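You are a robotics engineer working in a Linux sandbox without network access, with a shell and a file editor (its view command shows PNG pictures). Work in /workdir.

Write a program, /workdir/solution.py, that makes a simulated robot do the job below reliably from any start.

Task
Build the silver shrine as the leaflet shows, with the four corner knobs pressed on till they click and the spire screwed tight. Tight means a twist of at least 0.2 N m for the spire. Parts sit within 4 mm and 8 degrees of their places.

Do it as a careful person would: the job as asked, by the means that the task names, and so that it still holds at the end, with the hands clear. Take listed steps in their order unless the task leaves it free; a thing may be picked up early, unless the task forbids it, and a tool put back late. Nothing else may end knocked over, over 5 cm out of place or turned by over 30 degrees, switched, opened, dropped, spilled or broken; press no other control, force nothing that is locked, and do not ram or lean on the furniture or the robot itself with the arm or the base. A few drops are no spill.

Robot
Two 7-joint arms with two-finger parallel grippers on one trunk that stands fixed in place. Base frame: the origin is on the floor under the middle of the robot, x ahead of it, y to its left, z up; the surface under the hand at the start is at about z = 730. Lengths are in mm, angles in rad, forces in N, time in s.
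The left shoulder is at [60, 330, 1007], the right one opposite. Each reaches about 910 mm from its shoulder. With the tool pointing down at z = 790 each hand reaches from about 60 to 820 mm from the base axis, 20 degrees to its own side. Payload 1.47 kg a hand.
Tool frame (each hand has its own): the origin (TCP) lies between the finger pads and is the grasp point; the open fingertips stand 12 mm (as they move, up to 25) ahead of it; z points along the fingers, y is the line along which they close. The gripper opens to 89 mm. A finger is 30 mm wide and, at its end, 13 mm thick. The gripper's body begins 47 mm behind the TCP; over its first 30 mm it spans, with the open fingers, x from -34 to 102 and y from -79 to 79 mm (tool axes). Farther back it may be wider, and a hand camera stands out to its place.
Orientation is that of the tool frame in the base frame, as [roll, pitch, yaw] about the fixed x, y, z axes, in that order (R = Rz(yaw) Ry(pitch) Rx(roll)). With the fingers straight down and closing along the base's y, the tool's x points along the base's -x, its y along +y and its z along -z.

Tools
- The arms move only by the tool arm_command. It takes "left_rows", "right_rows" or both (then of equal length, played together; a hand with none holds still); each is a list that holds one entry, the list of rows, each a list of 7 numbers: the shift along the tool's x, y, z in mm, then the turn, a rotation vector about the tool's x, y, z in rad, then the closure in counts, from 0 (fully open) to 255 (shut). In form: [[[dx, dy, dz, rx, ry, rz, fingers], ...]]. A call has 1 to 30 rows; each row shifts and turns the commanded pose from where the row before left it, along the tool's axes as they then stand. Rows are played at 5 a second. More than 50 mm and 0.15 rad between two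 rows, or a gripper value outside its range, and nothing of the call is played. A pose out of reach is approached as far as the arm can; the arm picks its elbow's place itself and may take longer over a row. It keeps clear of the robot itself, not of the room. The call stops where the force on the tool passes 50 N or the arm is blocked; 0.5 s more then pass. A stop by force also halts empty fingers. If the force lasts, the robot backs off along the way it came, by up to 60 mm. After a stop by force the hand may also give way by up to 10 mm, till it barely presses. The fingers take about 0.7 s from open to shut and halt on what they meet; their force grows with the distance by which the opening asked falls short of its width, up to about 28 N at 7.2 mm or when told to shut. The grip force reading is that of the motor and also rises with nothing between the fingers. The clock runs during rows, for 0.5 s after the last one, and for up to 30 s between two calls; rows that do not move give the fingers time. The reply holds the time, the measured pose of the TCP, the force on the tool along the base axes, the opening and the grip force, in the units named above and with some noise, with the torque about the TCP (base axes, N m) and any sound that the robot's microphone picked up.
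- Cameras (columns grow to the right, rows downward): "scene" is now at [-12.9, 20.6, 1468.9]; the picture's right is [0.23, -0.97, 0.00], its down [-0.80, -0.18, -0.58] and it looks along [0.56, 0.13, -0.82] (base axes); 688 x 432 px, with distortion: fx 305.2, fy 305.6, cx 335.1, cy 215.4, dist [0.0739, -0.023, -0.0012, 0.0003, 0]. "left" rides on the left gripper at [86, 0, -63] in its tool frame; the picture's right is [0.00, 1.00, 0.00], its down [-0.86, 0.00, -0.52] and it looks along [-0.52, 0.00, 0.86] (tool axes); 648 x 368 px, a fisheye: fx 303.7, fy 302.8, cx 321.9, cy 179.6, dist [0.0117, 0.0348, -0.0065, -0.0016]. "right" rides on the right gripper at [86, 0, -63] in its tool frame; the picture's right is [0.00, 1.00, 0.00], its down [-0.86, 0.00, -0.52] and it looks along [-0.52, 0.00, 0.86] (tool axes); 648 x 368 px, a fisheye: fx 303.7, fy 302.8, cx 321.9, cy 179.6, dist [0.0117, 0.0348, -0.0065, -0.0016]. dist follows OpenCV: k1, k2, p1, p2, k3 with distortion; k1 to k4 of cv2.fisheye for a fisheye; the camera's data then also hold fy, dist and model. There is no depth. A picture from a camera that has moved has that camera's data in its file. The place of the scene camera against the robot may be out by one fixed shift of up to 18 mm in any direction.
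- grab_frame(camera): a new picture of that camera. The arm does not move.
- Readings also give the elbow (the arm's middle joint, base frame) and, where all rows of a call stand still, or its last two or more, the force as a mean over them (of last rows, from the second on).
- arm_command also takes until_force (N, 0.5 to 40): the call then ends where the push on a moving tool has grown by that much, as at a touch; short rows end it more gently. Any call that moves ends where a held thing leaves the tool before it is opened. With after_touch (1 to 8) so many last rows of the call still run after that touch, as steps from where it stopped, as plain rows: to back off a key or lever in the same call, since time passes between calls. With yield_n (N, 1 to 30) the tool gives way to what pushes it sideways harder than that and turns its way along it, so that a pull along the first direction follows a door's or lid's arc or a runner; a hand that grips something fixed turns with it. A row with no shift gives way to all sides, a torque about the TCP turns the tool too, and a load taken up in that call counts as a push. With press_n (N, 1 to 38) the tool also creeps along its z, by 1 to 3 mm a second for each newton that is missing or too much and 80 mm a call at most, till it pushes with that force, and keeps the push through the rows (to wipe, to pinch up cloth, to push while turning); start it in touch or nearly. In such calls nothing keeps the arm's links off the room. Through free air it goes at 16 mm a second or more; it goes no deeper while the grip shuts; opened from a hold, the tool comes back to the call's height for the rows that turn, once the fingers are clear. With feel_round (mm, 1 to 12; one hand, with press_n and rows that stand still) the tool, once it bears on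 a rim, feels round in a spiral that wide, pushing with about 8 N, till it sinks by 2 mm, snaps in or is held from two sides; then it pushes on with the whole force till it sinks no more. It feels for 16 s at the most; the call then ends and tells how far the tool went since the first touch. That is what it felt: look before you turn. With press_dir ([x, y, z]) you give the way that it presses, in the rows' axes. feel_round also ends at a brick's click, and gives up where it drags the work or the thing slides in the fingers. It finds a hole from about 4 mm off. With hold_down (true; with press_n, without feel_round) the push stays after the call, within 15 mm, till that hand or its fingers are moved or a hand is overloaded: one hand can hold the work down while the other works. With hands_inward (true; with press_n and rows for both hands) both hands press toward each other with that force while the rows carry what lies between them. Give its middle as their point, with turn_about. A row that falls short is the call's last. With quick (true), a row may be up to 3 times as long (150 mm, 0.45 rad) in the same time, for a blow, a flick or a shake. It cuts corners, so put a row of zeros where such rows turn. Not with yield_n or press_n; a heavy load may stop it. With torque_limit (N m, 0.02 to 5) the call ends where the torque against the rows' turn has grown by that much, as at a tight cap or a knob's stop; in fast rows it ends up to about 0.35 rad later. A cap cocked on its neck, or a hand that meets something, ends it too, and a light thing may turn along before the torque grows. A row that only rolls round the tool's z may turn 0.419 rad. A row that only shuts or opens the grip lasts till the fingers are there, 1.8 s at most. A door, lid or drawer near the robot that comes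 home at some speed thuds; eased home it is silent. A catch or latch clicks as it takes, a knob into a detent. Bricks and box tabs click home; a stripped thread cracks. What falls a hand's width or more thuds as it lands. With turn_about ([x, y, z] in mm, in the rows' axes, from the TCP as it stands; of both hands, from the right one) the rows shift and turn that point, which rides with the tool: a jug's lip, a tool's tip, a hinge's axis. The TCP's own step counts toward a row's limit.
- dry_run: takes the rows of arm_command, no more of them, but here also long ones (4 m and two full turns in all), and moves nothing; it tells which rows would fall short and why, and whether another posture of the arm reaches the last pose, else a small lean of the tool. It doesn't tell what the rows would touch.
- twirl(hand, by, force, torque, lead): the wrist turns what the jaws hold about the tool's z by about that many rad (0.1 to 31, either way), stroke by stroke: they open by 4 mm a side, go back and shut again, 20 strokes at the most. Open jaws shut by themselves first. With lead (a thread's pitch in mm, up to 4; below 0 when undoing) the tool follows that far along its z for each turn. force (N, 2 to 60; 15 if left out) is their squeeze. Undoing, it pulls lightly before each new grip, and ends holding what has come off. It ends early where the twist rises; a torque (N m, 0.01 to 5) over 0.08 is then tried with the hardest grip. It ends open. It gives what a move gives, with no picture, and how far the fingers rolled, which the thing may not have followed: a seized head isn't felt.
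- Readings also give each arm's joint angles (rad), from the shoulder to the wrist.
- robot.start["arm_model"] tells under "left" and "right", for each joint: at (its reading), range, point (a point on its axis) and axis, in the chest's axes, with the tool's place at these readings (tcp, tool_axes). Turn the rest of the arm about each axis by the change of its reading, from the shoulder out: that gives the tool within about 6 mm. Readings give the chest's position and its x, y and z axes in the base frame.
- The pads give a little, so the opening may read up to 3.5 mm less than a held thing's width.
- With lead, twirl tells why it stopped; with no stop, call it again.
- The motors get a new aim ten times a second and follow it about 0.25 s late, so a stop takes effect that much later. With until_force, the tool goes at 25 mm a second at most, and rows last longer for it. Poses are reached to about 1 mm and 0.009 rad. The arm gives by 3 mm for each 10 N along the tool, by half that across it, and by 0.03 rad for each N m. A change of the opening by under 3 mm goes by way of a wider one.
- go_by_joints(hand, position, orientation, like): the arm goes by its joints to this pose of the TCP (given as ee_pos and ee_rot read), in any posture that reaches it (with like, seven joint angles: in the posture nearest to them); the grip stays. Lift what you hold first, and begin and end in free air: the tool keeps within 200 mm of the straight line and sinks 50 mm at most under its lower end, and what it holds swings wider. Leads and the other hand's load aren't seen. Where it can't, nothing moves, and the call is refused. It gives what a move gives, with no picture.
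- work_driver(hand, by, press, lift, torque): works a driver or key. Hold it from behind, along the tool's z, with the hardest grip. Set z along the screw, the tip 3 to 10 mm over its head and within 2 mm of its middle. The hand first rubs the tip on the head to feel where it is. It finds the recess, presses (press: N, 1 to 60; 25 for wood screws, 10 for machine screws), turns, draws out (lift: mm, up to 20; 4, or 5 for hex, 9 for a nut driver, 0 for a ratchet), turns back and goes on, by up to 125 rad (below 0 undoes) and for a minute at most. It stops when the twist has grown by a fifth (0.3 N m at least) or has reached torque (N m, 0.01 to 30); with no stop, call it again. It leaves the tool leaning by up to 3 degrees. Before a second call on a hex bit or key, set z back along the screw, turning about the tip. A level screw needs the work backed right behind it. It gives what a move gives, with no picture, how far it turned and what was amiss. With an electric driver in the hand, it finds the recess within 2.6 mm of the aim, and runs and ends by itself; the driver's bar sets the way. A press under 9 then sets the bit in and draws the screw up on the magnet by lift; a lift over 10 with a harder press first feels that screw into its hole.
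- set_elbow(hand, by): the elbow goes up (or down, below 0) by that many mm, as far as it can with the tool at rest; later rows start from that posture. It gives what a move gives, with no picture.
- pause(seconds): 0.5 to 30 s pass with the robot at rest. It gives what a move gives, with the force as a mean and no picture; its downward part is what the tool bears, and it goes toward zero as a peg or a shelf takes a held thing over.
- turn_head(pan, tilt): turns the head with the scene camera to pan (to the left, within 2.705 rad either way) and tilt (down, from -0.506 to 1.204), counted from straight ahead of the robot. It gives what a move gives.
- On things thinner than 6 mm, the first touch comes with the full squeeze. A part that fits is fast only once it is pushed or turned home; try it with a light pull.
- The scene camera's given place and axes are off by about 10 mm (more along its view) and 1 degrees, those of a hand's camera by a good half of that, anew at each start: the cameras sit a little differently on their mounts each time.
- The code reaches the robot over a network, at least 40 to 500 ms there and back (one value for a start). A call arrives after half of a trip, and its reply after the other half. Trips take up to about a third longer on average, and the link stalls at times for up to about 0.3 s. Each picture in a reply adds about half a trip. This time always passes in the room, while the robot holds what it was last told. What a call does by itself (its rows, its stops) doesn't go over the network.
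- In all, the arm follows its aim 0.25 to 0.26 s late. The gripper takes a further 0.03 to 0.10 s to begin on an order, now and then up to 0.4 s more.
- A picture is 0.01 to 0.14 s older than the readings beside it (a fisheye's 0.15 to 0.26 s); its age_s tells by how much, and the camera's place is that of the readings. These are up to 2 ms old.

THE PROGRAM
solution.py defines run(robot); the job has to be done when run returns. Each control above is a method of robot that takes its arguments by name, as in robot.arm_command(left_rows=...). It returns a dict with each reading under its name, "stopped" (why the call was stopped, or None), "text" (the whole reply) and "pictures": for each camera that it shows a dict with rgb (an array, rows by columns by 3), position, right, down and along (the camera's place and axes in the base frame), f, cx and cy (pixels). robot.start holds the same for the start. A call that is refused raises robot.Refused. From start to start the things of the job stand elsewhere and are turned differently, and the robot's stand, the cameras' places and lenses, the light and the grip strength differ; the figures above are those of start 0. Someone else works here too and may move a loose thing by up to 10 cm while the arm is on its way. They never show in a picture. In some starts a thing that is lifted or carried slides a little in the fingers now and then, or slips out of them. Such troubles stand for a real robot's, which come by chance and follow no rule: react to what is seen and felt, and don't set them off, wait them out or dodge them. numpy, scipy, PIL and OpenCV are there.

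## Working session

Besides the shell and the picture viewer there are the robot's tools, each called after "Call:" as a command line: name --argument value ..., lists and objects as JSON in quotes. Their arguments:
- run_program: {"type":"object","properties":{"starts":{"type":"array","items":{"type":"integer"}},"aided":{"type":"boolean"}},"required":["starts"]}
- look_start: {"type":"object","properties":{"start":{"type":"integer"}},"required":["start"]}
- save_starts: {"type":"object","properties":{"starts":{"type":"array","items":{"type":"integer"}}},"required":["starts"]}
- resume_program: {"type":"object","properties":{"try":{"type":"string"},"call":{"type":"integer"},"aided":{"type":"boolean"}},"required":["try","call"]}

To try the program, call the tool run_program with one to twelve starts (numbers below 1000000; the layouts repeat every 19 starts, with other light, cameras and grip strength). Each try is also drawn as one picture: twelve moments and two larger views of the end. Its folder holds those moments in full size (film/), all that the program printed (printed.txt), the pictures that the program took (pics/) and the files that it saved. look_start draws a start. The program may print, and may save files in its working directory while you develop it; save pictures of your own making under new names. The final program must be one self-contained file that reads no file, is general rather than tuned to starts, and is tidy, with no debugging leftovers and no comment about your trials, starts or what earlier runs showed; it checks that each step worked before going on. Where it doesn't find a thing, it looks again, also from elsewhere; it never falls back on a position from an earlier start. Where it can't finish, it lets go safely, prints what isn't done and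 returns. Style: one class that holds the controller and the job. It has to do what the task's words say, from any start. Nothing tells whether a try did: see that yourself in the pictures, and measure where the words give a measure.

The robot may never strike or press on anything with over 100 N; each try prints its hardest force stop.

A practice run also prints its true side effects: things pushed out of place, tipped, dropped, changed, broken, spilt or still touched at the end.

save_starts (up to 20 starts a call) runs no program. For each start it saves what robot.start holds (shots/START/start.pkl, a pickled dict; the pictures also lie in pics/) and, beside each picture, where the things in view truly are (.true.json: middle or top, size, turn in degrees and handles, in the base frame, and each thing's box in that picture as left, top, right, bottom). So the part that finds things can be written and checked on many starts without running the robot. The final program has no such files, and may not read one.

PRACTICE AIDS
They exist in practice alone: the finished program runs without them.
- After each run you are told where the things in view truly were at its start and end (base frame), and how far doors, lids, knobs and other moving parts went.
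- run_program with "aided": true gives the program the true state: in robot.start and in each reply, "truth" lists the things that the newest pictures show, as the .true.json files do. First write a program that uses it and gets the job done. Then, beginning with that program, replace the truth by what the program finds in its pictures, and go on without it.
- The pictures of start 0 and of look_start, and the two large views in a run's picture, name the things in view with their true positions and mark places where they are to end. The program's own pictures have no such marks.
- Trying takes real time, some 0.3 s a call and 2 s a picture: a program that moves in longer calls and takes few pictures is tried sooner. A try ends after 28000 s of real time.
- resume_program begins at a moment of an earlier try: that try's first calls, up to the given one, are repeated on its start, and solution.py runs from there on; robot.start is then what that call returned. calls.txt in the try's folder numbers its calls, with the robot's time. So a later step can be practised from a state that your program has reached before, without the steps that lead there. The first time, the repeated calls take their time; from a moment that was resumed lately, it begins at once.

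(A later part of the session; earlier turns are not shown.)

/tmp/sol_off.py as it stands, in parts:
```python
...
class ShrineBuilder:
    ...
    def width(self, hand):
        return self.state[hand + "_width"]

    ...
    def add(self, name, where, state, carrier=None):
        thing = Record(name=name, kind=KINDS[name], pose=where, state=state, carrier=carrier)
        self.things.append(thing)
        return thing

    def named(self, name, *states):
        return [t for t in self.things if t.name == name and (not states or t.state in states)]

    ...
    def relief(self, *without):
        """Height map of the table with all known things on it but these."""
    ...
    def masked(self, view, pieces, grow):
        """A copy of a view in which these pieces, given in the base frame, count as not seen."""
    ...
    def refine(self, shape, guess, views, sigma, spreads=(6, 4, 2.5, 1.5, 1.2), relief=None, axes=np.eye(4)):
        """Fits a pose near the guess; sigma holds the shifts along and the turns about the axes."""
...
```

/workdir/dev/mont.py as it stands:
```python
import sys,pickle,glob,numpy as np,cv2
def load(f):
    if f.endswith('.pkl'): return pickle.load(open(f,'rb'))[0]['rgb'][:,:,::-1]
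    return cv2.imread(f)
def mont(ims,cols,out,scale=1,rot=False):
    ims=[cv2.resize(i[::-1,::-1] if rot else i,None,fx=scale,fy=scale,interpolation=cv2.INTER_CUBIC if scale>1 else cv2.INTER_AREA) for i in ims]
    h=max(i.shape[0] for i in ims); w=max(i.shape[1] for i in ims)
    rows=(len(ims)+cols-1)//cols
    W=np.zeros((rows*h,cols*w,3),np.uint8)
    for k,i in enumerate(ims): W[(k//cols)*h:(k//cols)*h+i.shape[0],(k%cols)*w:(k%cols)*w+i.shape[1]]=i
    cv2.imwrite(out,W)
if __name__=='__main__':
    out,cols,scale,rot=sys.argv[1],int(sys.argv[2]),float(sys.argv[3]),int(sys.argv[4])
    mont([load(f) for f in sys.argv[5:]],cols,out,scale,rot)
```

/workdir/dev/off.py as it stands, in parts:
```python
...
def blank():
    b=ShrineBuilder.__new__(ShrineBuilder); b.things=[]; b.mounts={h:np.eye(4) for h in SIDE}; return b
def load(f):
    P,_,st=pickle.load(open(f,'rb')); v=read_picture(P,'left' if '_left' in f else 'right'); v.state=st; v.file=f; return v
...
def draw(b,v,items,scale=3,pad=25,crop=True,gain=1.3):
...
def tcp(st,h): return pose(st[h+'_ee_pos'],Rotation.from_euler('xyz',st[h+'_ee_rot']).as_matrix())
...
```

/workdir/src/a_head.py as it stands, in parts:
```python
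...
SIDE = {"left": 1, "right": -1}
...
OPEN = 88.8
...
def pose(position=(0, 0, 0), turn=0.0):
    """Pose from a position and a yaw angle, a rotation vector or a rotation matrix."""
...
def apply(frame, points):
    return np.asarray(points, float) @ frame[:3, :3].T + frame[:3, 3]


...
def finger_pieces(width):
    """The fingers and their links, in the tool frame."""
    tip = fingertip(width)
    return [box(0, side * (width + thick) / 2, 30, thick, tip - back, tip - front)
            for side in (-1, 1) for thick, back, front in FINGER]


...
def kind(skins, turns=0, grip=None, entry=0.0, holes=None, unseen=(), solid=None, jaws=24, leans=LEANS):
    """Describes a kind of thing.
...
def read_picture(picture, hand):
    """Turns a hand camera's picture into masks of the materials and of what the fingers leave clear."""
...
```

```bash
cd /workdir && cat src/d_find.py src/e_plan.py
```

```text
    def photograph(self, hand):
        self.command("pause", seconds=0.5)
        view = read_picture(self.robot.grab_frame(camera=hand)["pictures"][hand], hand)
        view.hands = [apply(self.tcp(h), piece) for h in SIDE for piece in finger_pieces(min(self.width(h), OPEN))]
        return self.masked(view, view.hands, 4) if self.calibrated else view

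    def viewpoint(self, hand, point, heading, distance):
        """A tool pose, clear and in reach, whose camera sees the point from about that side and distance."""
        body, relief = self.body(hand), widened(self.relief(), 20) + 25
        options = itertools.product((0, 0.3, -0.3, 0.6, -0.6, 1.0, -1.0), (0, 0.35, -0.3, 0.65), (0, 40, 80, 140, 200))
        for turn, pitch, more in sorted(options, key=lambda o: abs(o[0]) + abs(o[1]) + o[2] / 150):
            frame = downward(point, heading + turn, pitch) @ pose(-CAMERA - (distance + more) * GAZE)
            if above(relief, apply(frame, body)) and self.posture(hand, frame) is not None:
                return frame
        return None

    def look_at(self, hand, point, headings, distance):
        """Pictures of a point from several sides."""
        self.park(OTHER[hand])
        views = []
        for heading in headings:
            frame = self.viewpoint(hand, point, heading, distance)
            if frame is not None:
                self.travel(hand, frame)
                views.append(self.photograph(hand))
        return views

    def survey(self, turn=0.0):
        """Pictures of the whole table from high above."""
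        views = []
        for hand, spots in (("left", ((400, 380, -0.3), (600, 280, 0.3), (480, 120, 0))),
                            ("right", ((480, -50, 0), (600, -230, -0.3), (400, -330, 0.3)))):
            self.park(OTHER[hand])
            if self.held[hand] is None and self.opening[hand] < OPEN:
                self.jaws(hand, OPEN)
            for x, y, heading in spots:
                self.travel(hand, downward((x, y, MAT_Z), heading + turn, 0.5) @ pose(-CAMERA - 430 * GAZE))
                views.append(self.photograph(hand))
        return views

    def on_tray(self, point, margin):
        return (abs(apply(inv(self.tray.pose), point)[:2]) < TRAY_HALF + margin).all()

    def locate_plate(self, name, views, z, *without):
        """The best fit of the platform or the canopy with its top at height z, or None."""
        shape, relief = KINDS[name], self.relief(*without) if self.calibrated else None
        others = [t.pose for t in self.things if t.name in ("platform", "canopy") and t.state == "loose"
                  and not any(t is w for w in without)]
        fits = []
        for guess in self.scan(name, views, z, lambda p: self.on_tray(p, 20)
                               and all(norm(p[:2] - other[:2, 3]) > 100 for other in others)):
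            best = self.best_views(views, apply(guess, shape.middle), 6)
            fits += [self.refine(shape, guess @ pose((0, y, 0)), best, (10, 10, 0.5, 0.003, 0.003, 0.08),
                                 (14, 8, 5, 3, 2, 1.5), relief) for y in (-12, 12) if best]
        fit = max(fits, key=lambda f: f.score, default=None)
        return fit if fit and fit.score > 0.15 else None

    def explore(self):
        """Finds the tray and the platform, calibrates the cameras on them and finds all else."""
        for turn in (0, 0.5, -0.5):
            views = self.survey(turn)
            fits = [self.fit_with_mounts(KINDS["tray"], guess, views, (16, 10, 6, 4, 2.5, 1.5))
                    for guess in self.scan("tray", views, MAT_Z)[:2]]
            tray = max(fits, key=lambda f: f.score, default=None)
            if tray is None or tray.score < 0.25:
                continue
            self.things, self.mounts = [], tray.mounts
            self.tray = self.add("tray", tray.pose, "fixed")
            for name, places in RACKS.items():
                for place in places:
                    self.add(name, tray.pose @ place, "racked", self.tray)
            self.add("leaflet", self.locate_leaflet(views), "fixed")
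            platform = self.locate_plate("platform", views, MAT_Z + PLATFORM_HEIGHT)
            if platform is None:
                continue
            self.platform = self.add("platform", platform.pose, "loose")
            close = self.calibrate()
            if close:
                views = [self.masked(view, view.hands, 4) for view in views + close]
                self.update(self.tray, self.refine(KINDS["tray"], tray.pose, views[:6], LEVEL,
                                                   relief=self.relief(self.tray)).pose)
                for name, count in LOOSE.items():
                    for _ in range(count):
                        self.add(name, np.eye(4), "lost")
                self.find_lost(views)
                return
        raise RuntimeError("the tray or the platform was not found")

    def locate_leaflet(self, views):
        """The leaflet stands behind the tray."""
        fits = [self.refine(KINDS["leaflet"], self.tray.pose @ pose((x, 220, TABLE_Z - MAT_Z)), views,
                            (30, 15, 0.01, 0.001, 0.001, 0.06), (20, 12, 8, 5, 3, 2)) for x in (-80, -20, 40, 100)]
        return max(fits, key=lambda f: f.score).pose

    def calibrate(self):
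        """Finds how both cameras sit, from pictures of the platform; returns these, or None."""
        middle, views = self.platform.pose[:3, 3], []
        for hand in ("right", "left"):
            self.park(OTHER[hand])
            for turn, pitch, height, ahead, aside in CALIBRATION_POSES:
                frame = downward(middle + height * UP, self.outward(hand, middle) + SIDE[hand] * turn, pitch)
                frame = shifted(frame, (frame[:3, 0] * (ahead - 90 * pitch) + frame[:3, 1] * aside) * (1, 1, 0))
                if self.posture(hand, frame) is not None and self.follow(hand, frame):
                    views.append(self.photograph(hand))
        fit = self.fit_with_mounts(KINDS["platform"], self.platform.pose, views, (14, 9, 6, 4, 2.5, 1.5, 1.2, 1.2))
        if min(fit.scores) < 0.08 or fit.score < 0.2:
            return None
        self.mounts, self.calibrated = fit.mounts, True
        self.update(self.platform, fit.pose)
        return views

    def settle(self, shape, guess, views, relief, spreads=(8, 6, 4, 2.5, 1.5, 1.2)):
        """Fits a loose part freely; if it may stand upright on what is under it, it is taken to."""
        free = self.refine(shape, guess, views, (5, 5, 5, 0.15, 0.15, 0.1), spreads, relief)
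        if tilt(free.pose) < 0.25:
            middle = apply(free.pose, shape.middle)
            floor = np.median(heights(relief, free.pose[:3, 3] + ring(0, 0, 2)))
            standing = pose((*middle[:2], floor), bearing(free.pose[:, 0]))
            level = self.refine(shape, standing, views, LEVEL, (4, 2.5, 1.5, 1.2), relief)
            if level.score > 0.85 * free.score:
                return level
        return free

    def identify(self, shape, point, views, relief):
        """The best fit of a kind of part to a lump seen at a point, however it may lie."""
        views = self.best_views(views, point + 5 * UP, 6, relief)
        if len(views) < 2:
            return Record(score=0)
        return self.settle(shape, pose(point - shape.middle), views, relief)

    def find_lost(self, views):
        """Finds in these pictures what it can of the parts whose place is not known."""
        for canopy in self.named("canopy", "lost"):
            fit = self.locate_plate("canopy", views, MAT_Z + 12)
            if fit:
                canopy.pose, canopy.state = fit.pose, "loose"
        for material in ("red", "silver", "gold"):
            lost = [t for t in self.things if t.state == "lost" and t.kind.material == material and t.name != "canopy"]
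            names, relief, offers = sorted({t.name for t in lost}), self.relief(), []
            if not lost:
                continue
            smallest = min(names, key=lambda n: KINDS[n].size.prod())
            spots = self.spots(smallest, views, self.tray.pose[:2, 3] + (20, -30), (240, 440))
            for _, point in spots[:len(lost) + 6]:
                offers += [(name, self.identify(KINDS[name], point, views, relief)) for name in names]
            for name, fit in sorted(offers, key=lambda offer: -offer[1].score):
                parts = self.named(name, "lost")
                if parts and fit.score > 0.15 and self.vacant(apply(fit.pose, KINDS[name].middle)):
                    parts[0].pose, parts[0].state = fit.pose, "loose"

    def vacant(self, point):
        """Whether no known part has its middle at this point."""
        return all(norm(apply(t.pose, t.kind.middle) - point) > 14 for t in self.things
                   if t.state not in ("held", "lost"))

    # -------------------------------------------------------------- planning

    def crowding(self, reliefs, tool, narrow, wide):
        """A cost for how near the hand comes to things on its way to a pose; infinite if it touches."""
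        points = apply(tool, hand_points(narrow, wide))
        if approach(tool)[2] < 0.995:
            points = np.vstack([points[i::2] + 20 * i * approach(tool) for i in (0, 1)] + [points[1::2]])
        allowance = 0.15 * (points[:, 2] - points[:, 2].min())
        for relief, (margin, cost) in zip(reliefs, MARGINS):
            if (points[:, 2] - np.minimum(margin, allowance) > heights(relief, points) + 0.5).all():
                return cost
        return np.inf

    def strain(self, hand, tool, relief):
        """A cost for how near to its limits the arm is at a tool pose; infinite if it cannot be there."""
        angles = self.posture(hand, tool)
        if angles is None or not above(relief, self.arm_points(hand, angles)):
            return np.inf
        return (0.1 * abs(angles[6]) + 3 * max(0, abs(angles[6]) - 2.5) + 4 * max(0, 0.85 - angles[3])
                + 2 * max(0, 0.5 - abs(angles[5])))

    def rate(self, shape, where, lean, reliefs):
        """By heading, what it costs each hand to grip a part at this pose, and the spare opening to use."""
        costs, spares = np.full((2, len(shape.headings)), np.inf), []
        for i, heading in enumerate(shape.headings):
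            tool = where @ grasp(shape, heading, lean)
            cost, spare = min((self.crowding(reliefs, tool, shape.grip[0], shape.grip[0] + spare) + extra, spare)
                              for spare, extra in ((18, 0), (8, 0.6)))
            spares.append(spare)
            for h, hand in enumerate(SIDE):
                if cost < np.inf:
                    costs[h, i] = cost + self.strain(hand, tool, reliefs[0])
                if costs[h, i] < np.inf:
                    costs[h, i] += self.strain(hand, shifted(tool, shape.rise * approach(tool)), reliefs[0])
        return costs, spares

    def plan(self, parts, base, places, hands=tuple(SIDE)):
        """Chooses which part goes to which place next, with which hand and grip; None if none can."""
        shape = parts[0].kind
        ends = [part.pose for part in parts] + [base.pose @ place for place in places]

        @functools.lru_cache(None)
        def reliefs(part):
            relief = self.relief(*parts[part:part + 1])
            return [widened(relief, margin) for margin, _ in MARGINS]

        @functools.lru_cache(None)
        def rated(end, lean):
            return self.rate(shape, ends[end], lean, reliefs(min(end, len(parts))))

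        turn = shape.headings[:, None] - shape.headings
        mismatch = np.where(np.cos(turn * shape.turns) < 0.999, np.inf, 0) + 0.4 * (shape.turns == 2) * (turn != 0)
        barred = np.array([0 if hand in hands else np.inf for hand in SIDE])[:, None, None]
        plans, costs = {}, np.full((len(parts), len(places)), 1e3)
        for i, j in np.ndindex(costs.shape):
            for lean in shape.leans:
                if 7 * abs(lean) >= costs[i, j]:
                    break
                (taking, spares), (putting, _) = rated(i, lean), rated(len(parts) + j, lean)
                total = taking[:, :, None] + putting[:, None] + mismatch + barred + 7 * abs(lean)
                h, a, b = np.unravel_index(total.argmin(), total.shape)
                if total[h, a, b] < costs[i, j]:
                    costs[i, j] = total[h, a, b]
                    plans[i, j] = Record(hand=list(SIDE)[h], part=parts[i], base=base, place=places[j],
                                         target=places[j] @ pose(turn=turn[b, a]), cost=costs[i, j],
                                         grasp=grasp(shape, shape.headings[a], lean), spare=spares[a])
        return plans.get(min(zip(*linear_sum_assignment(costs)), key=lambda pair: costs[pair]))
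```

```bash
cd /workdir && cat src/f_job.py dev/tail.py dev/build.sh dev/off.py
```

```text
    # -------------------------------------------------------------- handling

    def holds(self, hand):
        return self.width(hand) > self.held[hand].kind.grip[0] - 2.5

    def inspect(self, plan):
        """Looks closely at a part and ends over it, ready to grip; False if the plan no longer suits."""
        hand, part = plan.hand, plan.part
        tool = part.pose @ plan.grasp
        heading, middle = bearing(tool[:, 1]) + np.pi / 2, apply(part.pose, part.kind.middle)
        toward = np.sign(np.sin(self.outward(hand, middle) - heading)) or 1
        turns = (1.5,) if part.state == "racked" else (3.0, 1.5)
        self.park(OTHER[hand])
        self.jaws(hand, 70)
        views = self.look_at(hand, middle, [heading + toward * t for t in turns], 150 + part.kind.size.max() / 2)
        self.travel(hand, shifted(tool, part.kind.rise * approach(tool)))
        views.append(self.photograph(hand))
        relief = self.relief(part)
        if part.state == "racked":
            fit = self.refine(part.kind, part.pose, views, LEVEL, relief=relief)
        else:
            fit = self.settle(part.kind, part.pose, views, relief)
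        if fit.score < 0.12 or (part.state == "loose" and fit.scores[-1] < 0.08):
            part.state, part.carrier = "lost", None
            return False
        change = inv(part.pose) @ fit.pose
        part.pose = fit.pose
        return norm(change[:3, 3]) < 6 and tilt(change) < 0.12

    def take(self, plan):
        """Grips a part from where inspect has left the hand and lifts it clear."""
        hand, part, shape = plan.hand, plan.part, plan.part.kind
        tool = part.pose @ plan.grasp
        away = approach(tool)
        self.jaws(hand, shape.grip[0] + plan.spare)
        self.trim(hand, shifted(tool, shape.rise * away), 1.5)
        blocked = self.line(hand, shifted(tool, 3 * away), step=10, until_force=5)
        if not blocked:
            self.trim(hand, tool)
            before = self.tcp(hand)
            self.jaws(hand, 0)
        if blocked or abs(self.width(hand) - shape.grip[0]) > 2.5:
            self.jaws(hand, shape.grip[0] + plan.spare)
            self.line(hand, shifted(self.tcp(hand), shape.rise * away), step=10, until_force=10)
            part.state, part.carrier = "lost", None
            raise RuntimeError(f"the {part.name} was not where it had been seen")
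        slack = inv(before) @ tool
        part.hold = twist((slack[0, 3], 0, slack[2, 3], 0, rotvec(slack)[1], 0)) @ inv(plan.grasp)
        part.state, part.carrier, self.held[hand] = "held", None, part
        stuck = self.line(hand, shifted(self.tcp(hand), 25 * away), step=5, until_force=15)
        if stuck or self.line(hand, shifted(self.tcp(hand), 20 * away), step=10) or not self.holds(hand):
            raise RuntimeError(f"the {part.name} did not come up")

    def locate_base(self, hand, base):
        """Measures the platform or the canopy with the hand that works on it; None if it is elsewhere."""
        view, part = self.photograph(hand), self.held[hand]
        if part:
            view = self.masked(view, [apply(self.tcp(hand) @ part.hold, p) for p in part.kind.pieces], 6)
        fit = self.refine(base.kind, base.pose, [view], (3, 3, 0.4, 0.002, 0.002, 0.02), relief=self.relief(base))
        if fit.score < 0.12:
            return None
        self.update(base, pose((*fit.pose[:2, 3], base.pose[2, 3]), bearing(fit.pose[:, 0])))
        return fit.pose

    def sink(self, hand, goal, part):
        """Lowers a held part into its place, feeling for it if need be; True once it sits."""
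        entry = part.kind.entry

        def gap():
            return self.tcp(hand)[2, 3] - goal[2, 3]

        if self.line(hand, shifted(goal, (entry + 4) * UP), step=8, until_force=5):
            return False
        self.trim(hand, shifted(goal, (entry + 4) * UP), 0.4)
        for height in np.arange(entry - 16, 3, -20):
            if self.line(hand, shifted(goal, height * UP), step=2, until_force=5):
                break
        touched = self.line(hand, shifted(goal, -7 * UP), step=2, until_force=5)
        if touched and gap() > 2.5 and self.holds(hand):
            self.play(hand, [self.row(hand)] * 2, press_n=10, feel_round=4, press_dir=(-self.tcp(hand)[2, :3]).tolist())
            if gap() > 2.5:
                self.line(hand, shifted(self.tcp(hand), -(gap() + 4) * UP), step=2, until_force=6)
        return touched and gap() < 2.5 and self.holds(hand)

    def put(self, plan):
        """Carries the held part to its place and seats it; the fingers stay on it."""
        hand, part, base = plan.hand, plan.part, plan.base
        for _ in range(3):
            self.travel(hand, shifted(base.pose @ plan.target @ inv(part.hold), (part.kind.entry + 25) * UP))
            if not self.holds(hand):
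                raise RuntimeError(f"the {part.name} slipped out")
            measured = self.locate_base(hand, base)
            if measured is None:
                raise RuntimeError(f"the {base.name} is not where it was")
            goal = pose(apply(measured, plan.target[:3, 3]), (base.pose @ plan.target)[:3, :3]) @ inv(part.hold)
            self.sounds.clear()
            if self.sink(hand, goal, part):
                return
            self.line(hand, shifted(goal, (part.kind.entry + 25) * UP), step=5, until_force=15)
        raise RuntimeError(f"the {part.name} does not go in")

    def click(self, hand):
        """Presses a knob down until it clicks."""
        for force in (10, 18, 28):
            if self.heard("snap"):
                return
            self.line(hand, shifted(self.tcp(hand), -12 * UP), step=2, until_force=force)
        if not self.heard("snap"):
            raise RuntimeError("a knob did not click")

    def let_go(self, plan):
        hand, part = plan.hand, plan.part
        self.jaws(hand, part.kind.grip[0] + 9)
        part.pose, part.state, part.carrier, part.place = plan.base.pose @ plan.target, "mounted", plan.base, plan.place
        self.held[hand] = None
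        self.line(hand, shifted(self.tcp(hand), part.kind.rise * UP), step=10, until_force=8)

    def screw(self, plan):
        raise RuntimeError("screw")

    # ------------------------------------------------------------------- job

    def mount(self, name, base, places):
        """Does one step of the leaflet."""
        for _ in range(len(places) + 5):
            free = [p for p in places if not any(t.place is p for t in self.named(name, "mounted"))]
            if not free:
                return
            if not self.named(name, "racked", "loose"):
                self.find_lost(self.survey())
                continue
            plan = self.plan(self.named(name, "racked", "loose"), base, free)
            if plan is None:
                raise RuntimeError(f"no way to bring the {name} to its place")
            if not self.inspect(plan):
                continue
            self.take(plan)
            self.put(plan)
            if name == "knob":
                self.click(plan.hand)
            if name == "spire":
                self.screw(plan)
            self.let_go(plan)
        raise RuntimeError(f"the {name} could not be mounted")

    def run(self):
        try:
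            self.explore()
            for name, base, places in STEPS:
                self.mount(name, self.named(base)[0], places)
        except RuntimeError as error:
            print("Not done:", error)


def run(robot):
    ShrineBuilder(robot).run()


# ======== development harness ========
import pickle, time, traceback
np.set_printoptions(linewidth=200,suppress=True,precision=1)
TN={'arch':'red arch','seat':'lotus seat','cushion':'velvet cushion','vase':'little vase','dome':'shrine dome','platform':'shrine platform'}
def f2(x): return '['+' '.join('%.2f'%v for v in x)+']'
class Dev(ShrineBuilder):
    n=0; pics=0; t0=time.time(); c0=time.process_time()
    def log(s,*a): print('%d %.0fs'%(s.n,s.state['t']),*a,flush=True)
    def command(s,tool,**k):
        s.n+=1
        try: r=super().command(tool,**k)
        except s.robot.Refused as e: s.log('REFUSED',tool,str(e)[:150]); raise
        st=s.state
        if s.sounds and s.sounds!=getattr(s,'_snd',None): s.log('HEARD',s.sounds[-1])
        s._snd=list(s.sounds)
        if r and 'as much as was asked' not in r: s.log('STOP',tool,r[:140])
        if tool=='twirl' or k.get('feel_round'): s.log(tool,st['text'].split('head pan')[1][22:].replace('\n','; ')[:260])
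        return r
    def photograph(s,hand):
        g=s.robot.grab_frame; keep={}
        class R:
            Refused=s.robot.Refused
            def __getattr__(_,n): return getattr(real,n)
            def grab_frame(_,**k): keep.update(g(**k)); return keep
        real=s.robot; s.robot=R()
        try: v=super().photograph(hand)
        finally: s.robot=real
        s.n+=1; s.pics+=1; v.id=s.pics
        if 'truth' in keep: s.state['truth']=keep['truth']
        P=dict(keep['pictures'][hand])
        pickle.dump((P,None,{k:x for k,x in s.state.items() if k not in('pictures','arm_model')},s.mounts,[(t.name,t.pose,t.state,getattr(t,'hold',None)) for t in s.things]),open(f'p{s.pics:03d}_{hand}_.pkl','wb'))
        return v
    def snapshot(s,tag):
        pickle.dump({k:v for k,v in vars(s).items() if k not in('robot','state','things','held','tray','platform')}|{'things':[{k:(v if k not in('kind','carrier','place') else None if k=='kind' or v is None else [i for i,u in enumerate(s.things) if u is v][0] if k=='carrier' else v) for k,v in vars(t).items()} for t in s.things]},open(f'snap_{s.n}_{tag}.pkl','wb'))
    def true(s,p):
        L=[t for t in s.state.get('truth',[]) if t['name']==TN.get(p.name,p.name) or p.name in t['name']]
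        if not L: return ''
        c=apply(p.pose,p.kind.middle); t=min(L,key=lambda t:norm(c-t['centre'])); return 'true err %s tilt %s'%(c-t['centre'],t['tilt'])
    def fit_with_mounts(s,*a):
        f=super().fit_with_mounts(*a); s.log('mounts %.2f min %.2f n %d'%(f.score,min(f.scores),len(f.scores)),f.pose[:3,3]); return f
    def find_lost(s,views):
        lost=[t for t in s.things if t.state=='lost']; super().find_lost(views)
        s.log('found',' '.join('%s %s t%d;'%(t.name,np.round(t.pose[:3,3]).astype(int),np.degrees(tilt(t.pose))) if t.state!='lost' else t.name+' MISSING;' for t in lost))
    def refine(s,*a,**k): s.last=super().refine(*a,**k); return s.last
    def settle(s,*a,**k): s.last=super().settle(*a,**k); return s.last
    def plan(s,parts,*a,**k):
        s.snapshot(parts[0].name); p=super().plan(parts,*a,**k)
        if p: s.log('PLAN',p.part.name,p.hand,'cost %.1f lean %.2f spare %d'%(p.cost,np.arccos(-p.grasp[2,2]),p.spare),np.round(p.part.pose[:3,3]),'->',p.place[:2,3],'cpu %.0f real %.0f'%(time.process_time()-s.c0,time.time()-s.t0))
        return p
    def inspect(s,plan):
        a=plan.part.pose; r=super().inspect(plan); p=plan.part
        s.log('  inspect p%d'%s.pics,r,'%.2f'%s.last.score,f2(s.last.scores),'moved',(p.pose-a)[:3,3],'tilt %.0f'%np.degrees(tilt(p.pose)),s.true(p)); return r
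    def locate_base(s,hand,base):
        a=base.pose; r=super().locate_base(hand,base); s.log('  base p%d %.2f'%(s.pics,s.last.score),(s.last.pose-a)[:3,3],'yaw %.1f'%np.degrees(rotvec(inv(a)@s.last.pose)[2])); return r
    def sink(s,hand,goal,part):
        r=super().sink(hand,goal,part); s.log('  sink',bool(r),(inv(goal)@s.tcp(hand))[:3,3]*(1,1,-1),'w',s.width(hand)); return r
def run(robot):
    d=Dev(robot)
    try: d.run()
    except Exception: traceback.print_exc(); print(traceback.format_exc()[-1500:])
    d.log('END cpu %.0f real %.0f'%(time.process_time()-d.c0,time.time()-d.t0))
#!/bin/sh
cd /workdir; cat src/[a-h]_*.py > final.py; cat final.py dev/tail.py $@ > solution.py; python3 -m py_compile solution.py && wc -l final.py
"""offline harness"""
import pickle,glob,time,sys,numpy as np,cv2,os
np.set_printoptions(linewidth=200,suppress=True,precision=2)
src=''.join(open(f).read() for f in sorted(glob.glob('/workdir/src/[a-h]_*.py')))
if 'class ShrineBuilder' not in src: src=src.replace('    # ------------------------------------------------------------- the model','class ShrineBuilder:\n    # the model')
open('/tmp/sol_off.py','w').write(src); sys.path.insert(0,'/tmp'); sys.path.insert(0,'/workdir/dev')
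from sol_off import *
from mont import mont
def blank():
    b=ShrineBuilder.__new__(ShrineBuilder); b.things=[]; b.mounts={h:np.eye(4) for h in SIDE}; return b
def load(f):
    P,_,st=pickle.load(open(f,'rb')); v=read_picture(P,'left' if '_left' in f else 'right'); v.state=st; v.file=f; return v
def views(s,kind='*'): return [load(f) for f in sorted(glob.glob(f'/workdir/data/{s}/p*t_{kind}.pkl'))]
def truth(s): return pickle.load(open(f'/workdir/data/{s}/p001_scene_.pkl','rb'))[1]['truth']
def calibrated(s):
    b=blank(); c=pickle.load(open(f'/workdir/data/cal{s}.pkl','rb')); b.mounts={h:twist(c[h][:6]) for h in c}; return b
def draw(b,v,items,scale=3,pad=25,crop=True,gain=1.3):
    im=cv2.resize(np.clip(v.rgb[:,:,::-1]*gain,0,255).astype(np.uint8),None,fx=scale,fy=scale,interpolation=cv2.INTER_CUBIC); U=[]
    for shape,T in items:
        seen=inv(b.eye(v))@T
        for m,E in [(m,outline(p,seen)) for m,p in shape.skins.items()]+([(None,shape.holes)] if shape.holes is not None else []):
            if not len(E): continue
            uv,n,off,s,vis=find_edges(v,seen,E,m,1.2); U.append(uv)
            for a,o,w in zip(uv,off,s): cv2.circle(im,tuple(((a+.5)*scale-.5).round().astype(int).tolist()),1 if scale>3 else 0,(0,255,0) if w>.1 and abs(o)<1 else (255,0,255),-1)
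    if crop and U:
        U=np.vstack(U); a=np.maximum(U.min(0)-pad,0).astype(int)*scale; c=np.maximum((U.max(0)+pad).astype(int)*scale,a+5); im=im[a[1]:c[1],a[0]:c[0]]
        if not im.size: im=np.zeros((5,5,3),np.uint8)
    return im
def tcp(st,h): return pose(st[h+'_ee_pos'],Rotation.from_euler('xyz',st[h+'_ee_rot']).as_matrix())
def fingers(b,v): return b.masked(v,[apply(tcp(v.state,v.hand),p) for p in finger_pieces(v.state[v.hand+'_width'])],4)
def setup(s):
    b=calibrated(s); S=[fingers(b,v) for v in views(s,'survey')]; V=S+[fingers(b,v) for v in views(s,'cal')]; tr=truth(s)
    P=[t for t in tr if t['name']=='shrine platform'][0]; Tp=pose(P['centre'],np.radians(P['yaw']))@pose((0,11,18))
    A=[t for t in tr if t['name']=='red arch'][0]; Tt=pose((*A['centre'][:2],745),np.radians(A['yaw']))@pose((-45,-130,0))
    b.add('platform',Tp,'loose')
    f=b.refine(KINDS['tray'],Tt,S,(5,5,.1,.001,.001,.02),relief=b.relief()); tray=b.add('tray',f.pose,'fixed')
    for n,L in RACKS.items():
        for T in L: b.add(n,tray.pose@T,'racked',tray)
    R=b.relief()
    F=[b.refine(KINDS['leaflet'],tray.pose@pose((x,225,-15)),V,(30,15,.1,.01,.01,.06),(20,12,8,5,3,2),R,tray.pose) for x in (-60,20)]
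    f=max(F,key=lambda f:f.score); b.add('leaflet',f.pose,'fixed'); b.note='leaflet %s %s'%((inv(tray.pose)@f.pose)[:3,3],['%.2f'%f.score for f in F])
    return b,S,V,tr,tray,Tp,Tt
```

Call:
run_program --starts '[15]' --aided true

```text
start 15: the program ran to its end; ended at 830 s after 524 calls; force stops 0; side effects: sh canopy is still touched; picture: runs/019_start15/film.png
truly, at the start (base frame, mm): shrine platform middle [342.0, 111.0, 763.0], turned -90.0 degrees; pillar middle [514.0, -43.0, 820.0], turned -90.0 degrees; pillar middle [515.0, -98.0, 820.0], turned -90.0 degrees; pillar middle [515.0, -153.0, 820.0], turned -90.0 degrees; pillar middle [515.0, -208.0, 820.0], turned -90.0 degrees; railing middle [334.0, -74.0, 772.0], turned -90.0 degrees; railing middle [335.0, -184.0, 772.0], turned -90.0 degrees; red arch middle [524.0, 67.0, 802.0], turned -90.0 degrees; lotus seat middle [472.0, 327.0, 768.0], turned -90.0 degrees; velvet cushion middle [538.0, 230.0, 754.0], turned 63.0 degrees; little vase middle [471.0, 165.0, 769.0], turned -90.0 degrees; little vase middle [525.0, 165.0, 769.0], turned -90.0 degrees; canopy middle [304.0, 311.0, 788.0], turned -173.0 degrees; shrine dome middle [462.0, 422.0, 766.0], turned -90.0 degrees; gable middle [414.0, -73.0, 778.0], turned -90.0 degrees; gable middle [415.0, -183.0, 778.0], turned -90.0 degrees
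truly, at the end (base frame, mm): shrine platform middle [337.0, 116.0, 763.0], turned -90.0 degrees; pillar middle [295.0, 191.0, 836.0], turned 0.0 degrees; pillar middle [296.0, 40.0, 836.0], turned 0.0 degrees; railing middle [348.0, 191.0, 788.0], turned 0.0 degrees; lotus seat middle [355.0, 116.0, 788.0], turned 86.0 degrees; velvet cushion middle [355.0, 117.0, 810.0], turned 109.0 degrees; little vase middle [306.0, 80.0, 791.0], turned -44.0 degrees; little vase middle [306.0, 152.0, 791.0], turned -136.0 degrees; canopy middle [347.0, 116.0, 973.0], turned 91.0 degrees; shrine dome middle [462.0, 422.0, 766.0], turned -90.0 degrees; gable middle [414.0, -73.0, 778.0], turned -90.0 degrees; gable middle [415.0, -183.0, 778.0], turned -90.0 degrees; corner knob middle [277.0, -130.0, 760.0], turned -1.0 degrees; corner knob middle [383.0, -217.0, 760.0], turned -25.0 degrees; corner knob middle [387.0, -107.0, 760.0], turned -179.0 degrees; corner knob middle [224.0, -34.0, 760.0], turned -11.0 degrees
w 0.0
315 508s   sink True [-0.5 -0.3 -0.9] w 4.1
318 513s PLAN railing right cost 0.7 lean 0.00 spare 18 [ 334. -184.  764.] -> [75.  0.] cpu 69 real 491
329 528s   inspect p49 True 0.31 [0.24 0.36] moved [ 0.4 -0.3  0. ] tilt 0 true err [-0.5 -0.1 -0.7] tilt 0
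341 544s   base p50 0.29 [ 0.1 -0.2 -0.3] yaw 0.0
347 553s   sink True [ 0.1  0.3 -0.9] w 4.0
350 558s PLAN pillar left cost 0.3 lean 0.00 spare 18 [513. -43. 765.] -> [-75.  52.] cpu 72 real 533
362 580s   inspect p52 True 0.35 [0.25 0.44] moved [0.8 0.9 0. ] tilt 0 true err [ 0.3  0.9 -0.1] tilt 0
379 602s   base p53 0.27 [4.3 2.9 0.1] yaw -0.2
386 619s STOP arm_command stopped in row 2 (left hand): it sank and bears again, or is held from two sides; the commanded pose is now the measured one
386 619s arm_command ; stopped in row 2 (left hand): it sank and bears again, or is held from two sides; the commanded pose is now the measured one
386 619s   sink True [ 0.6  4.4 -0.9] w 18.6
389 624s PLAN pillar left cost 0.3 lean 0.00 spare 18 [514. -98. 765.] -> [-75. -52.] cpu 76 real 606
400 639s   inspect p55 True 0.33 [0.22 0.42] moved [ 0.9  1.  -0. ] tilt 0 true err [-0.4  1.1 -0.1] tilt 0
413 657s   base p56 0.32 [-4.3 -2.7  0.1] yaw 0.2
419 665s   sink True [-0.8 -0.9  0.1] w 18.6
422 670s PLAN pillar left cost 0.3 lean 0.00 spare 18 [ 514. -153.  765.] -> [75. 52.] cpu 79 real 651
433 685s   inspect p58 True 0.32 [0.22 0.42] moved [ 0.7  1.1 -0. ] tilt 0 true err [-0.3  1.2 -0.1] tilt 0
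448 704s   base p59 0.30 [ 5.4  0.5 -0.1] yaw -0.1
455 726s STOP arm_command stopped in row 2 (left hand): it sank and bears again, or is held from two sides; the commanded pose is now the measured one
455 726s arm_command ; stopped in row 2 (left hand): it sank and bears again, or is held from two sides; the commanded pose is now the measured one
455 726s   sink True [-0.7  5.5 -1.4] w 18.9
458 731s PLAN pillar right cost 0.2 lean 0.00 spare 18 [ 514. -208.  765.] -> [ 75. -52.] cpu 81 real 727
470 752s   inspect p61 True 0.25 [0.33 0.19] moved [ 1.  -0.1 -0. ] tilt 0 true err [ 0.2 -0.  -0.1] tilt 0
486 771s   base p62 0.39 [-6.1 -0.8 -0. ] yaw 0.1
490 778s   sink True [-0.3 -0.5  0.2] w 18.9
493 783s PLAN canopy left cost 0.2 lean 0.00 spare 18 [304. 311. 745.] -> [0. 0.] cpu 85 real 779
508 808s   inspect p65 True 0.37 [0.45 0.37 0.27] moved [-0.2  0.7 -0.3] tilt 0 true err [0.1 0.8 0. ] tilt 0
524 830s   base p66 0.00 [0. 0. 0.] yaw 0.0
Not done: the platform is not where it was
524 830s END cpu 88 real 821
```

```bash
cd /workdir && cat runs/019_start15/printed.txt | cut -c1-220; ls runs/019_start15 | head -30
```

```text
24 40s mounts 0.29 min 0.24 n 6 [392.7 111.  745. ]
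24 40s mounts 0.46 min 0.40 n 6 [392.5 112.  745. ]
97 154s mounts 0.35 min 0.24 n 22 [353.1 111.7 780.6]
97 154s found canopy [304 311 745] t0; cushion [538 231 745] t0; dome [462 423 745] t0; spire [530 422 745] t0; knob [ 387 -107  745] t0; knob [ 383 -218  745] t0; knob [ 276 -130  745] t0; knob [223 -34 745] t0;
97 154s PLAN arch right cost 0.3 lean 0.00 spare 18 [523.  67. 765.] -> [ 0. 52.] cpu 47 real 167
109 202s   inspect p30 True 0.32 [0.36 0.30] moved [0.7 0.  0. ] tilt 0 true err [-0.4  0.1  0.4] tilt 0
123 219s   base p31 0.37 [ 0.5 -0.5 -0. ] yaw 0.1
125 224s   sink True [0.2 0.1 0.6] w 3.9
128 229s PLAN seat left cost 1.3 lean 0.00 spare 18 [472. 327. 761.] -> [0. 8.] cpu 50 real 220
140 250s   inspect p33 True 0.16 [0.11 0.20] moved [ 3.1  1.2 -0. ] tilt 0 true err [ 2.8  1.  -0. ] tilt 0
157 273s   base p34 0.52 [0.  1.3 0.1] yaw -0.1
164 282s STOP arm_command stopped in row 2 (left hand): it sank and bears again, or is held from two sides; the commanded pose is now the measured one
164 282s arm_command ; stopped in row 2 (left hand): it sank and bears again, or is held from two sides; the commanded pose is now the measured one
164 282s   sink True [ 2.  -0.6 -0.2] w 55.5
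167 287s PLAN cushion left cost 0.5 lean 0.00 spare 18 [538. 231. 745.] -> [0. 8.] cpu 53 real 275
181 312s   inspect p37 True 0.65 [0.67 0.63 0.65] moved [0.  0.4 1.2] tilt 2 true err [-0.1  1.2  1.2] tilt 0
199 335s   base p38 0.43 [ 1.6 -0.1  0.1] yaw -0.1
206 355s arm_command 
206 355s   sink True [-9.1 -2.6  2.5] w 44.9
209 360s PLAN vase left cost 0.1 lean 0.00 spare 18 [524. 165. 759.] -> [-36. -42.] cpu 59 real 358
220 378s   inspect p40 True 0.35 [0.36 0.33] moved [0.7 0.5 0. ] tilt 0 true err [0.2 0.6 0.5] tilt 0
237 398s   base p41 0.25 [-7.8  4.1  0.1] yaw 0.0
243 406s   sink True [ 0.4 -0.1 -1. ] w 20.9
246 411s PLAN vase right cost 0.4 lean 0.00 spare 18 [470. 165. 759.] -> [ 36. -42.] cpu 63 real 401
258 433s   inspect p43 True 0.26 [0.45 0.14] moved [ 0.4 -0.2 -0. ] tilt 0 true err [-0.2 -0.4  0.5] tilt 0
274 453s   base p44 0.36 [ 0.2 -1.2 -0.2] yaw 0.0
280 461s   sink True [ 0.  -0.5  0.1] w 21.2
283 466s PLAN railing right cost 0.6 lean 0.00 spare 18 [334. -74. 764.] -> [-75.   0.] cpu 66 real 446
293 479s   inspect p46 True 0.33 [0.22 0.42] moved [ 0.5 -0.1  0. ] tilt 0 true err [ 0.1  0.1 -0.6] tilt 0
309 499s   base p47 0.41 [ 0.   0.9 -0.2] yaw 0.0
315 508s   sink True [-0.5 -0.3 -0.9] w 4.1
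318 513s PLAN railing right cost 0.7 lean 0.00 spare 18 [ 334. -184.  764.] -> [75.  0.] cpu 69 real 491
329 528s   inspect p49 True 0.31 [0.24 0.36] moved [ 0.4 -0.3  0. ] tilt 0 true err [-0.5 -0.1 -0.7] tilt 0
341 544s   base p50 0.29 [ 0.1 -0.2 -0.3] yaw 0.0
347 553s   sink True [ 0.1  0.3 -0.9] w 4.0
350 558s PLAN pillar left cost 0.3 lean 0.00 spare 18 [513. -43. 765.] -> [-75.  52.] cpu 72 real 533
362 580s   inspect p52 True 0.35 [0.25 0.44] moved [0.8 0.9 0. ] tilt 0 true err [ 0.3  0.9 -0.1] tilt 0
379 602s   base p53 0.27 [4.3 2.9 0.1] yaw -0.2
386 619s STOP arm_command stopped in row 2 (left hand): it sank and bears again, or is held from two sides; the commanded pose is now the measured one
386 619s arm_command ; stopped in row 2 (left hand): it sank and bears again, or is held from two sides; the commanded pose is now the measured one
386 619s   sink True [ 0.6  4.4 -0.9] w 18.6
389 624s PLAN pillar left cost 0.3 lean 0.00 spare 18 [514. -98. 765.] -> [-75. -52.] cpu 76 real 606
400 639s   inspect p55 True 0.33 [0.22 0.42] moved [ 0.9  1.  -0. ] tilt 0 true err [-0.4  1.1 -0.1] tilt 0
413 657s   base p56 0.32 [-4.3 -2.7  0.1] yaw 0.2
419 665s   sink True [-0.8 -0.9  0.1] w 18.6
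422 670s PLAN pillar left cost 0.3 lean 0.00 spare 18 [ 514. -153.  765.] -> [75. 52.] cpu 79 real 651
433 685s   inspect p58 True 0.32 [0.22 0.42] moved [ 0.7  1.1 -0. ] tilt 0 true err [-0.3  1.2 -0.1] tilt 0
448 704s   base p59 0.30 [ 5.4  0.5 -0.1] yaw -0.1
455 726s STOP arm_command stopped in row 2 (left hand): it sank and bears again, or is held from two sides; the commanded pose is now the measured one
455 726s arm_command ; stopped in row 2 (left hand): it sank and bears again, or is held from two sides; the commanded pose is now the measured one
455 726s   sink True [-0.7  5.5 -1.4] w 18.9
458 731s PLAN pillar right cost 0.2 lean 0.00 spare 18 [ 514. -208.  765.] -> [ 75. -52.] cpu 81 real 727
470 752s   inspect p61 True 0.25 [0.33 0.19] moved [ 1.  -0.1 -0. ] tilt 0 true err [ 0.2 -0.  -0.1] tilt 0
486 771s   base p62 0.39 [-6.1 -0.8 -0. ] yaw 0.1
490 778s   sink True [-0.3 -0.5  0.2] w 18.9
493 783s PLAN canopy left cost 0.2 lean 0.00 spare 18 [304. 311. 745.] -> [0. 0.] cpu 85 real 779
508 808s   inspect p65 True 0.37 [0.45 0.37 0.27] moved [-0.2  0.7 -0.3] tilt 0 true err [0.1 0.8 0. ] tilt 0
524 830s   base p66 0.00 [0. 0. 0.] yaw 0.0
Not done: the platform is not where it was
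524 830s END cpu 88 real 821
calls.txt
film
film.png
p001_left_.pkl
p002_left_.pkl
p003_left_.pkl
p004_right_.pkl
p005_right_.pkl
p006_right_.pkl
p007_right_.pkl
p008_right_.pkl
p009_right_.pkl
p010_right_.pkl
p011_right_.pkl
p012_right_.pkl
p013_right_.pkl
p014_right_.pkl
p015_right_.pkl
p016_right_.pkl
p017_right_.pkl
p018_left_.pkl
p019_left_.pkl
p020_left_.pkl
p021_left_.pkl
p022_left_.pkl
p023_left_.pkl
p024_left_.pkl
p025_left_.pkl
p026_left_.pkl
p027_left_.pkl
```

View /workdir/runs/019_start15/film.png

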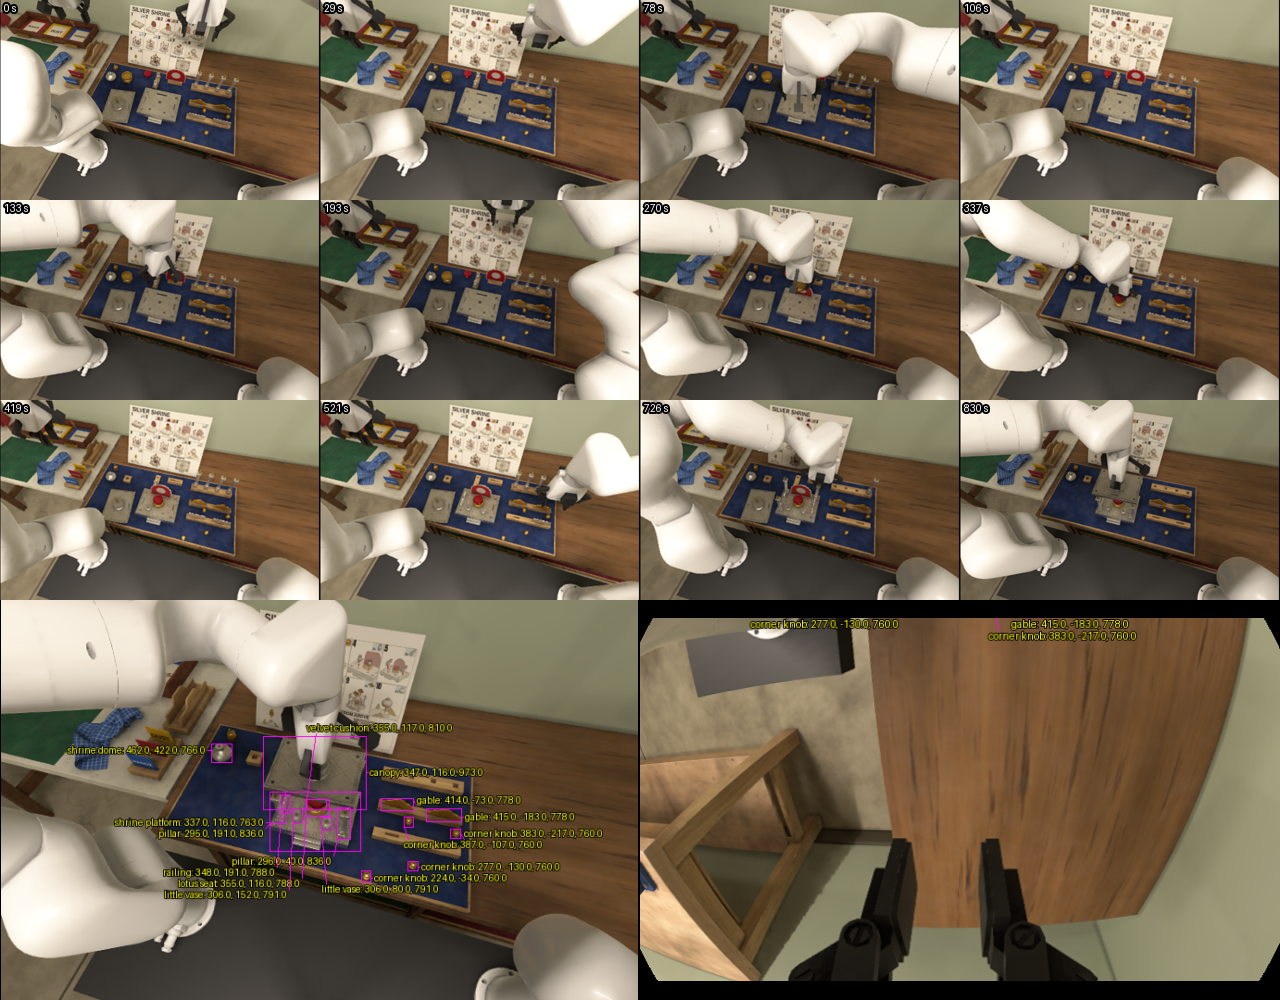

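```bash
cd /workdir && ls -ld --time-style=full-iso runs/* | awk '{print $7,$9}' | cut -c1-8,19- | tr '\n' ';' | cut -c1-1500; echo; sed -n 199,208p runs/019_start15/calls.txt | cut -c1-260; ls runs/019_start15/pics | wc -l; du -sh runs; df -h /workdir | tail -1
```

```text
10:20:21 runs/002_start2;10:23:25 runs/003_start2;10:28:41 runs/004_start10;10:32:12 runs/005_start1;10:37:31 runs/006_start0;10:37:31 runs/006_start1;10:37:36 runs/006_start2;10:39:04 runs/006_start3;10:38:03 runs/006_start4;10:39:04 runs/006_start5;10:39:32 runs/006_start6;10:39:26 runs/006_start7;10:39:05 runs/006_start8;10:38:57 runs/006_start9;10:41:38 runs/007_start10;10:41:45 runs/007_start11;10:41:44 runs/007_start12;10:42:30 runs/007_start13;10:42:30 runs/007_start14;10:43:01 runs/007_start15;10:42:37 runs/007_start16;10:41:52 runs/007_start17;10:42:36 runs/007_start18;11:09:51 runs/008_start15;11:22:00 runs/009_start15;11:32:06 runs/010_start15;11:43:57 runs/011_start15;11:52:18 runs/012_start15;12:01:28 runs/013_start15;12:07:50 runs/014_start15;12:16:03 runs/015_start15;12:23:14 runs/016_start15;12:28:22 runs/017_start15;12:34:18 runs/018_start15;13:40:26 runs/019_start15;

199 334.8 s grab_frame
200 336.5 s arm_command
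201 337.3 s arm_command
202 338.1 s arm_command
203 339.0 s arm_command
204 339.8 s arm_command
205 341.8 s arm_command
206 354.6 s arm_command
207 356.1 s arm_command
208 357.2 s pause
138
955M	runs
/dev/vda        252G  2.5G   79G   3% /
```

```bash
cd /workdir && cat > dev/rv.py <<'E'
"""replay helpers: rebuild a builder from a saved picture"""
from off import *
def shot(run,n):
    f=glob.glob(f'/workdir/runs/{run}*/p{n:03d}_*.pkl')[0]
    P,_,st,mounts,things=pickle.load(open(f,'rb'))
    b=blank(); b.mounts=mounts; b.state=st; b.held={h:None for h in SIDE}; b.calibrated=True
    v=read_picture(P,'left' if '_left' in f else 'right'); v.state=st; v.file=f
    for name,T,state,hold in things:
        t=b.add(name,T,state); t.hold=hold
        if state=='held': b.held[v.hand]=t
    b.tray=b.named('tray')[0]
    if b.named('platform'): b.platform=b.named('platform')[0]
    v.hands=[apply(b.tcp(h),p) for h in SIDE for p in finger_pieces(min(b.width(h),OPEN))]
    return b,b.masked(v,v.hands,4)
def tile(ims,out,cols,w=640):
    ims=[cv2.resize(i,None,fx=min(w/i.shape[1],w*.75/i.shape[0]),fy=min(w/i.shape[1],w*.75/i.shape[0]),interpolation=cv2.INTER_AREA) for i in ims]
    H=max(i.shape[0] for i in ims); R=-(-len(ims)//cols); o=np.zeros((R*H,cols*w,3),np.uint8)
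    for k,i in enumerate(ims): o[k//cols*H:k//cols*H+i.shape[0],k%cols*w:k%cols*w+i.shape[1]]=i
    cv2.imwrite(out,o)
E
cat > dev/r1.py <<'E'
from rv import *
ims=[]
for n in (53,56,59,62):
    b,v=shot('019',n); part=b.held[v.hand]; base=b.platform
    v=b.masked(v,[apply(b.tcp(v.hand)@part.hold,p) for p in part.kind.pieces],6)
    f=b.refine(base.kind,base.pose,[v],(3,3,.4,.002,.002,.02),relief=b.relief(base)); print(n,f.score,f.pose[:3,3],f.doubt)
    ims.append(draw(b,v,[(base.kind,f.pose)],scale=4,crop=False))
tile(ims,'/tmp/a.png',2,900)
E
cd dev && python3 r1.py
```

```text
53 0.2722256004521369 [352.05 118.94 780.75] [0.29 0.37 0.38 0.   0.   0.  ]
56 0.31798648690670067 [347.78 116.23 780.77] [0.38 0.18 0.35 0.   0.   0.  ]
59 0.30353126873977204 [353.18 116.73 780.55] [0.32 0.36 0.38 0.   0.   0.  ]
62 0.39307648729605593 [347.11 115.98 780.59] [0.32 0.32 0.38 0.   0.   0.  ]
```

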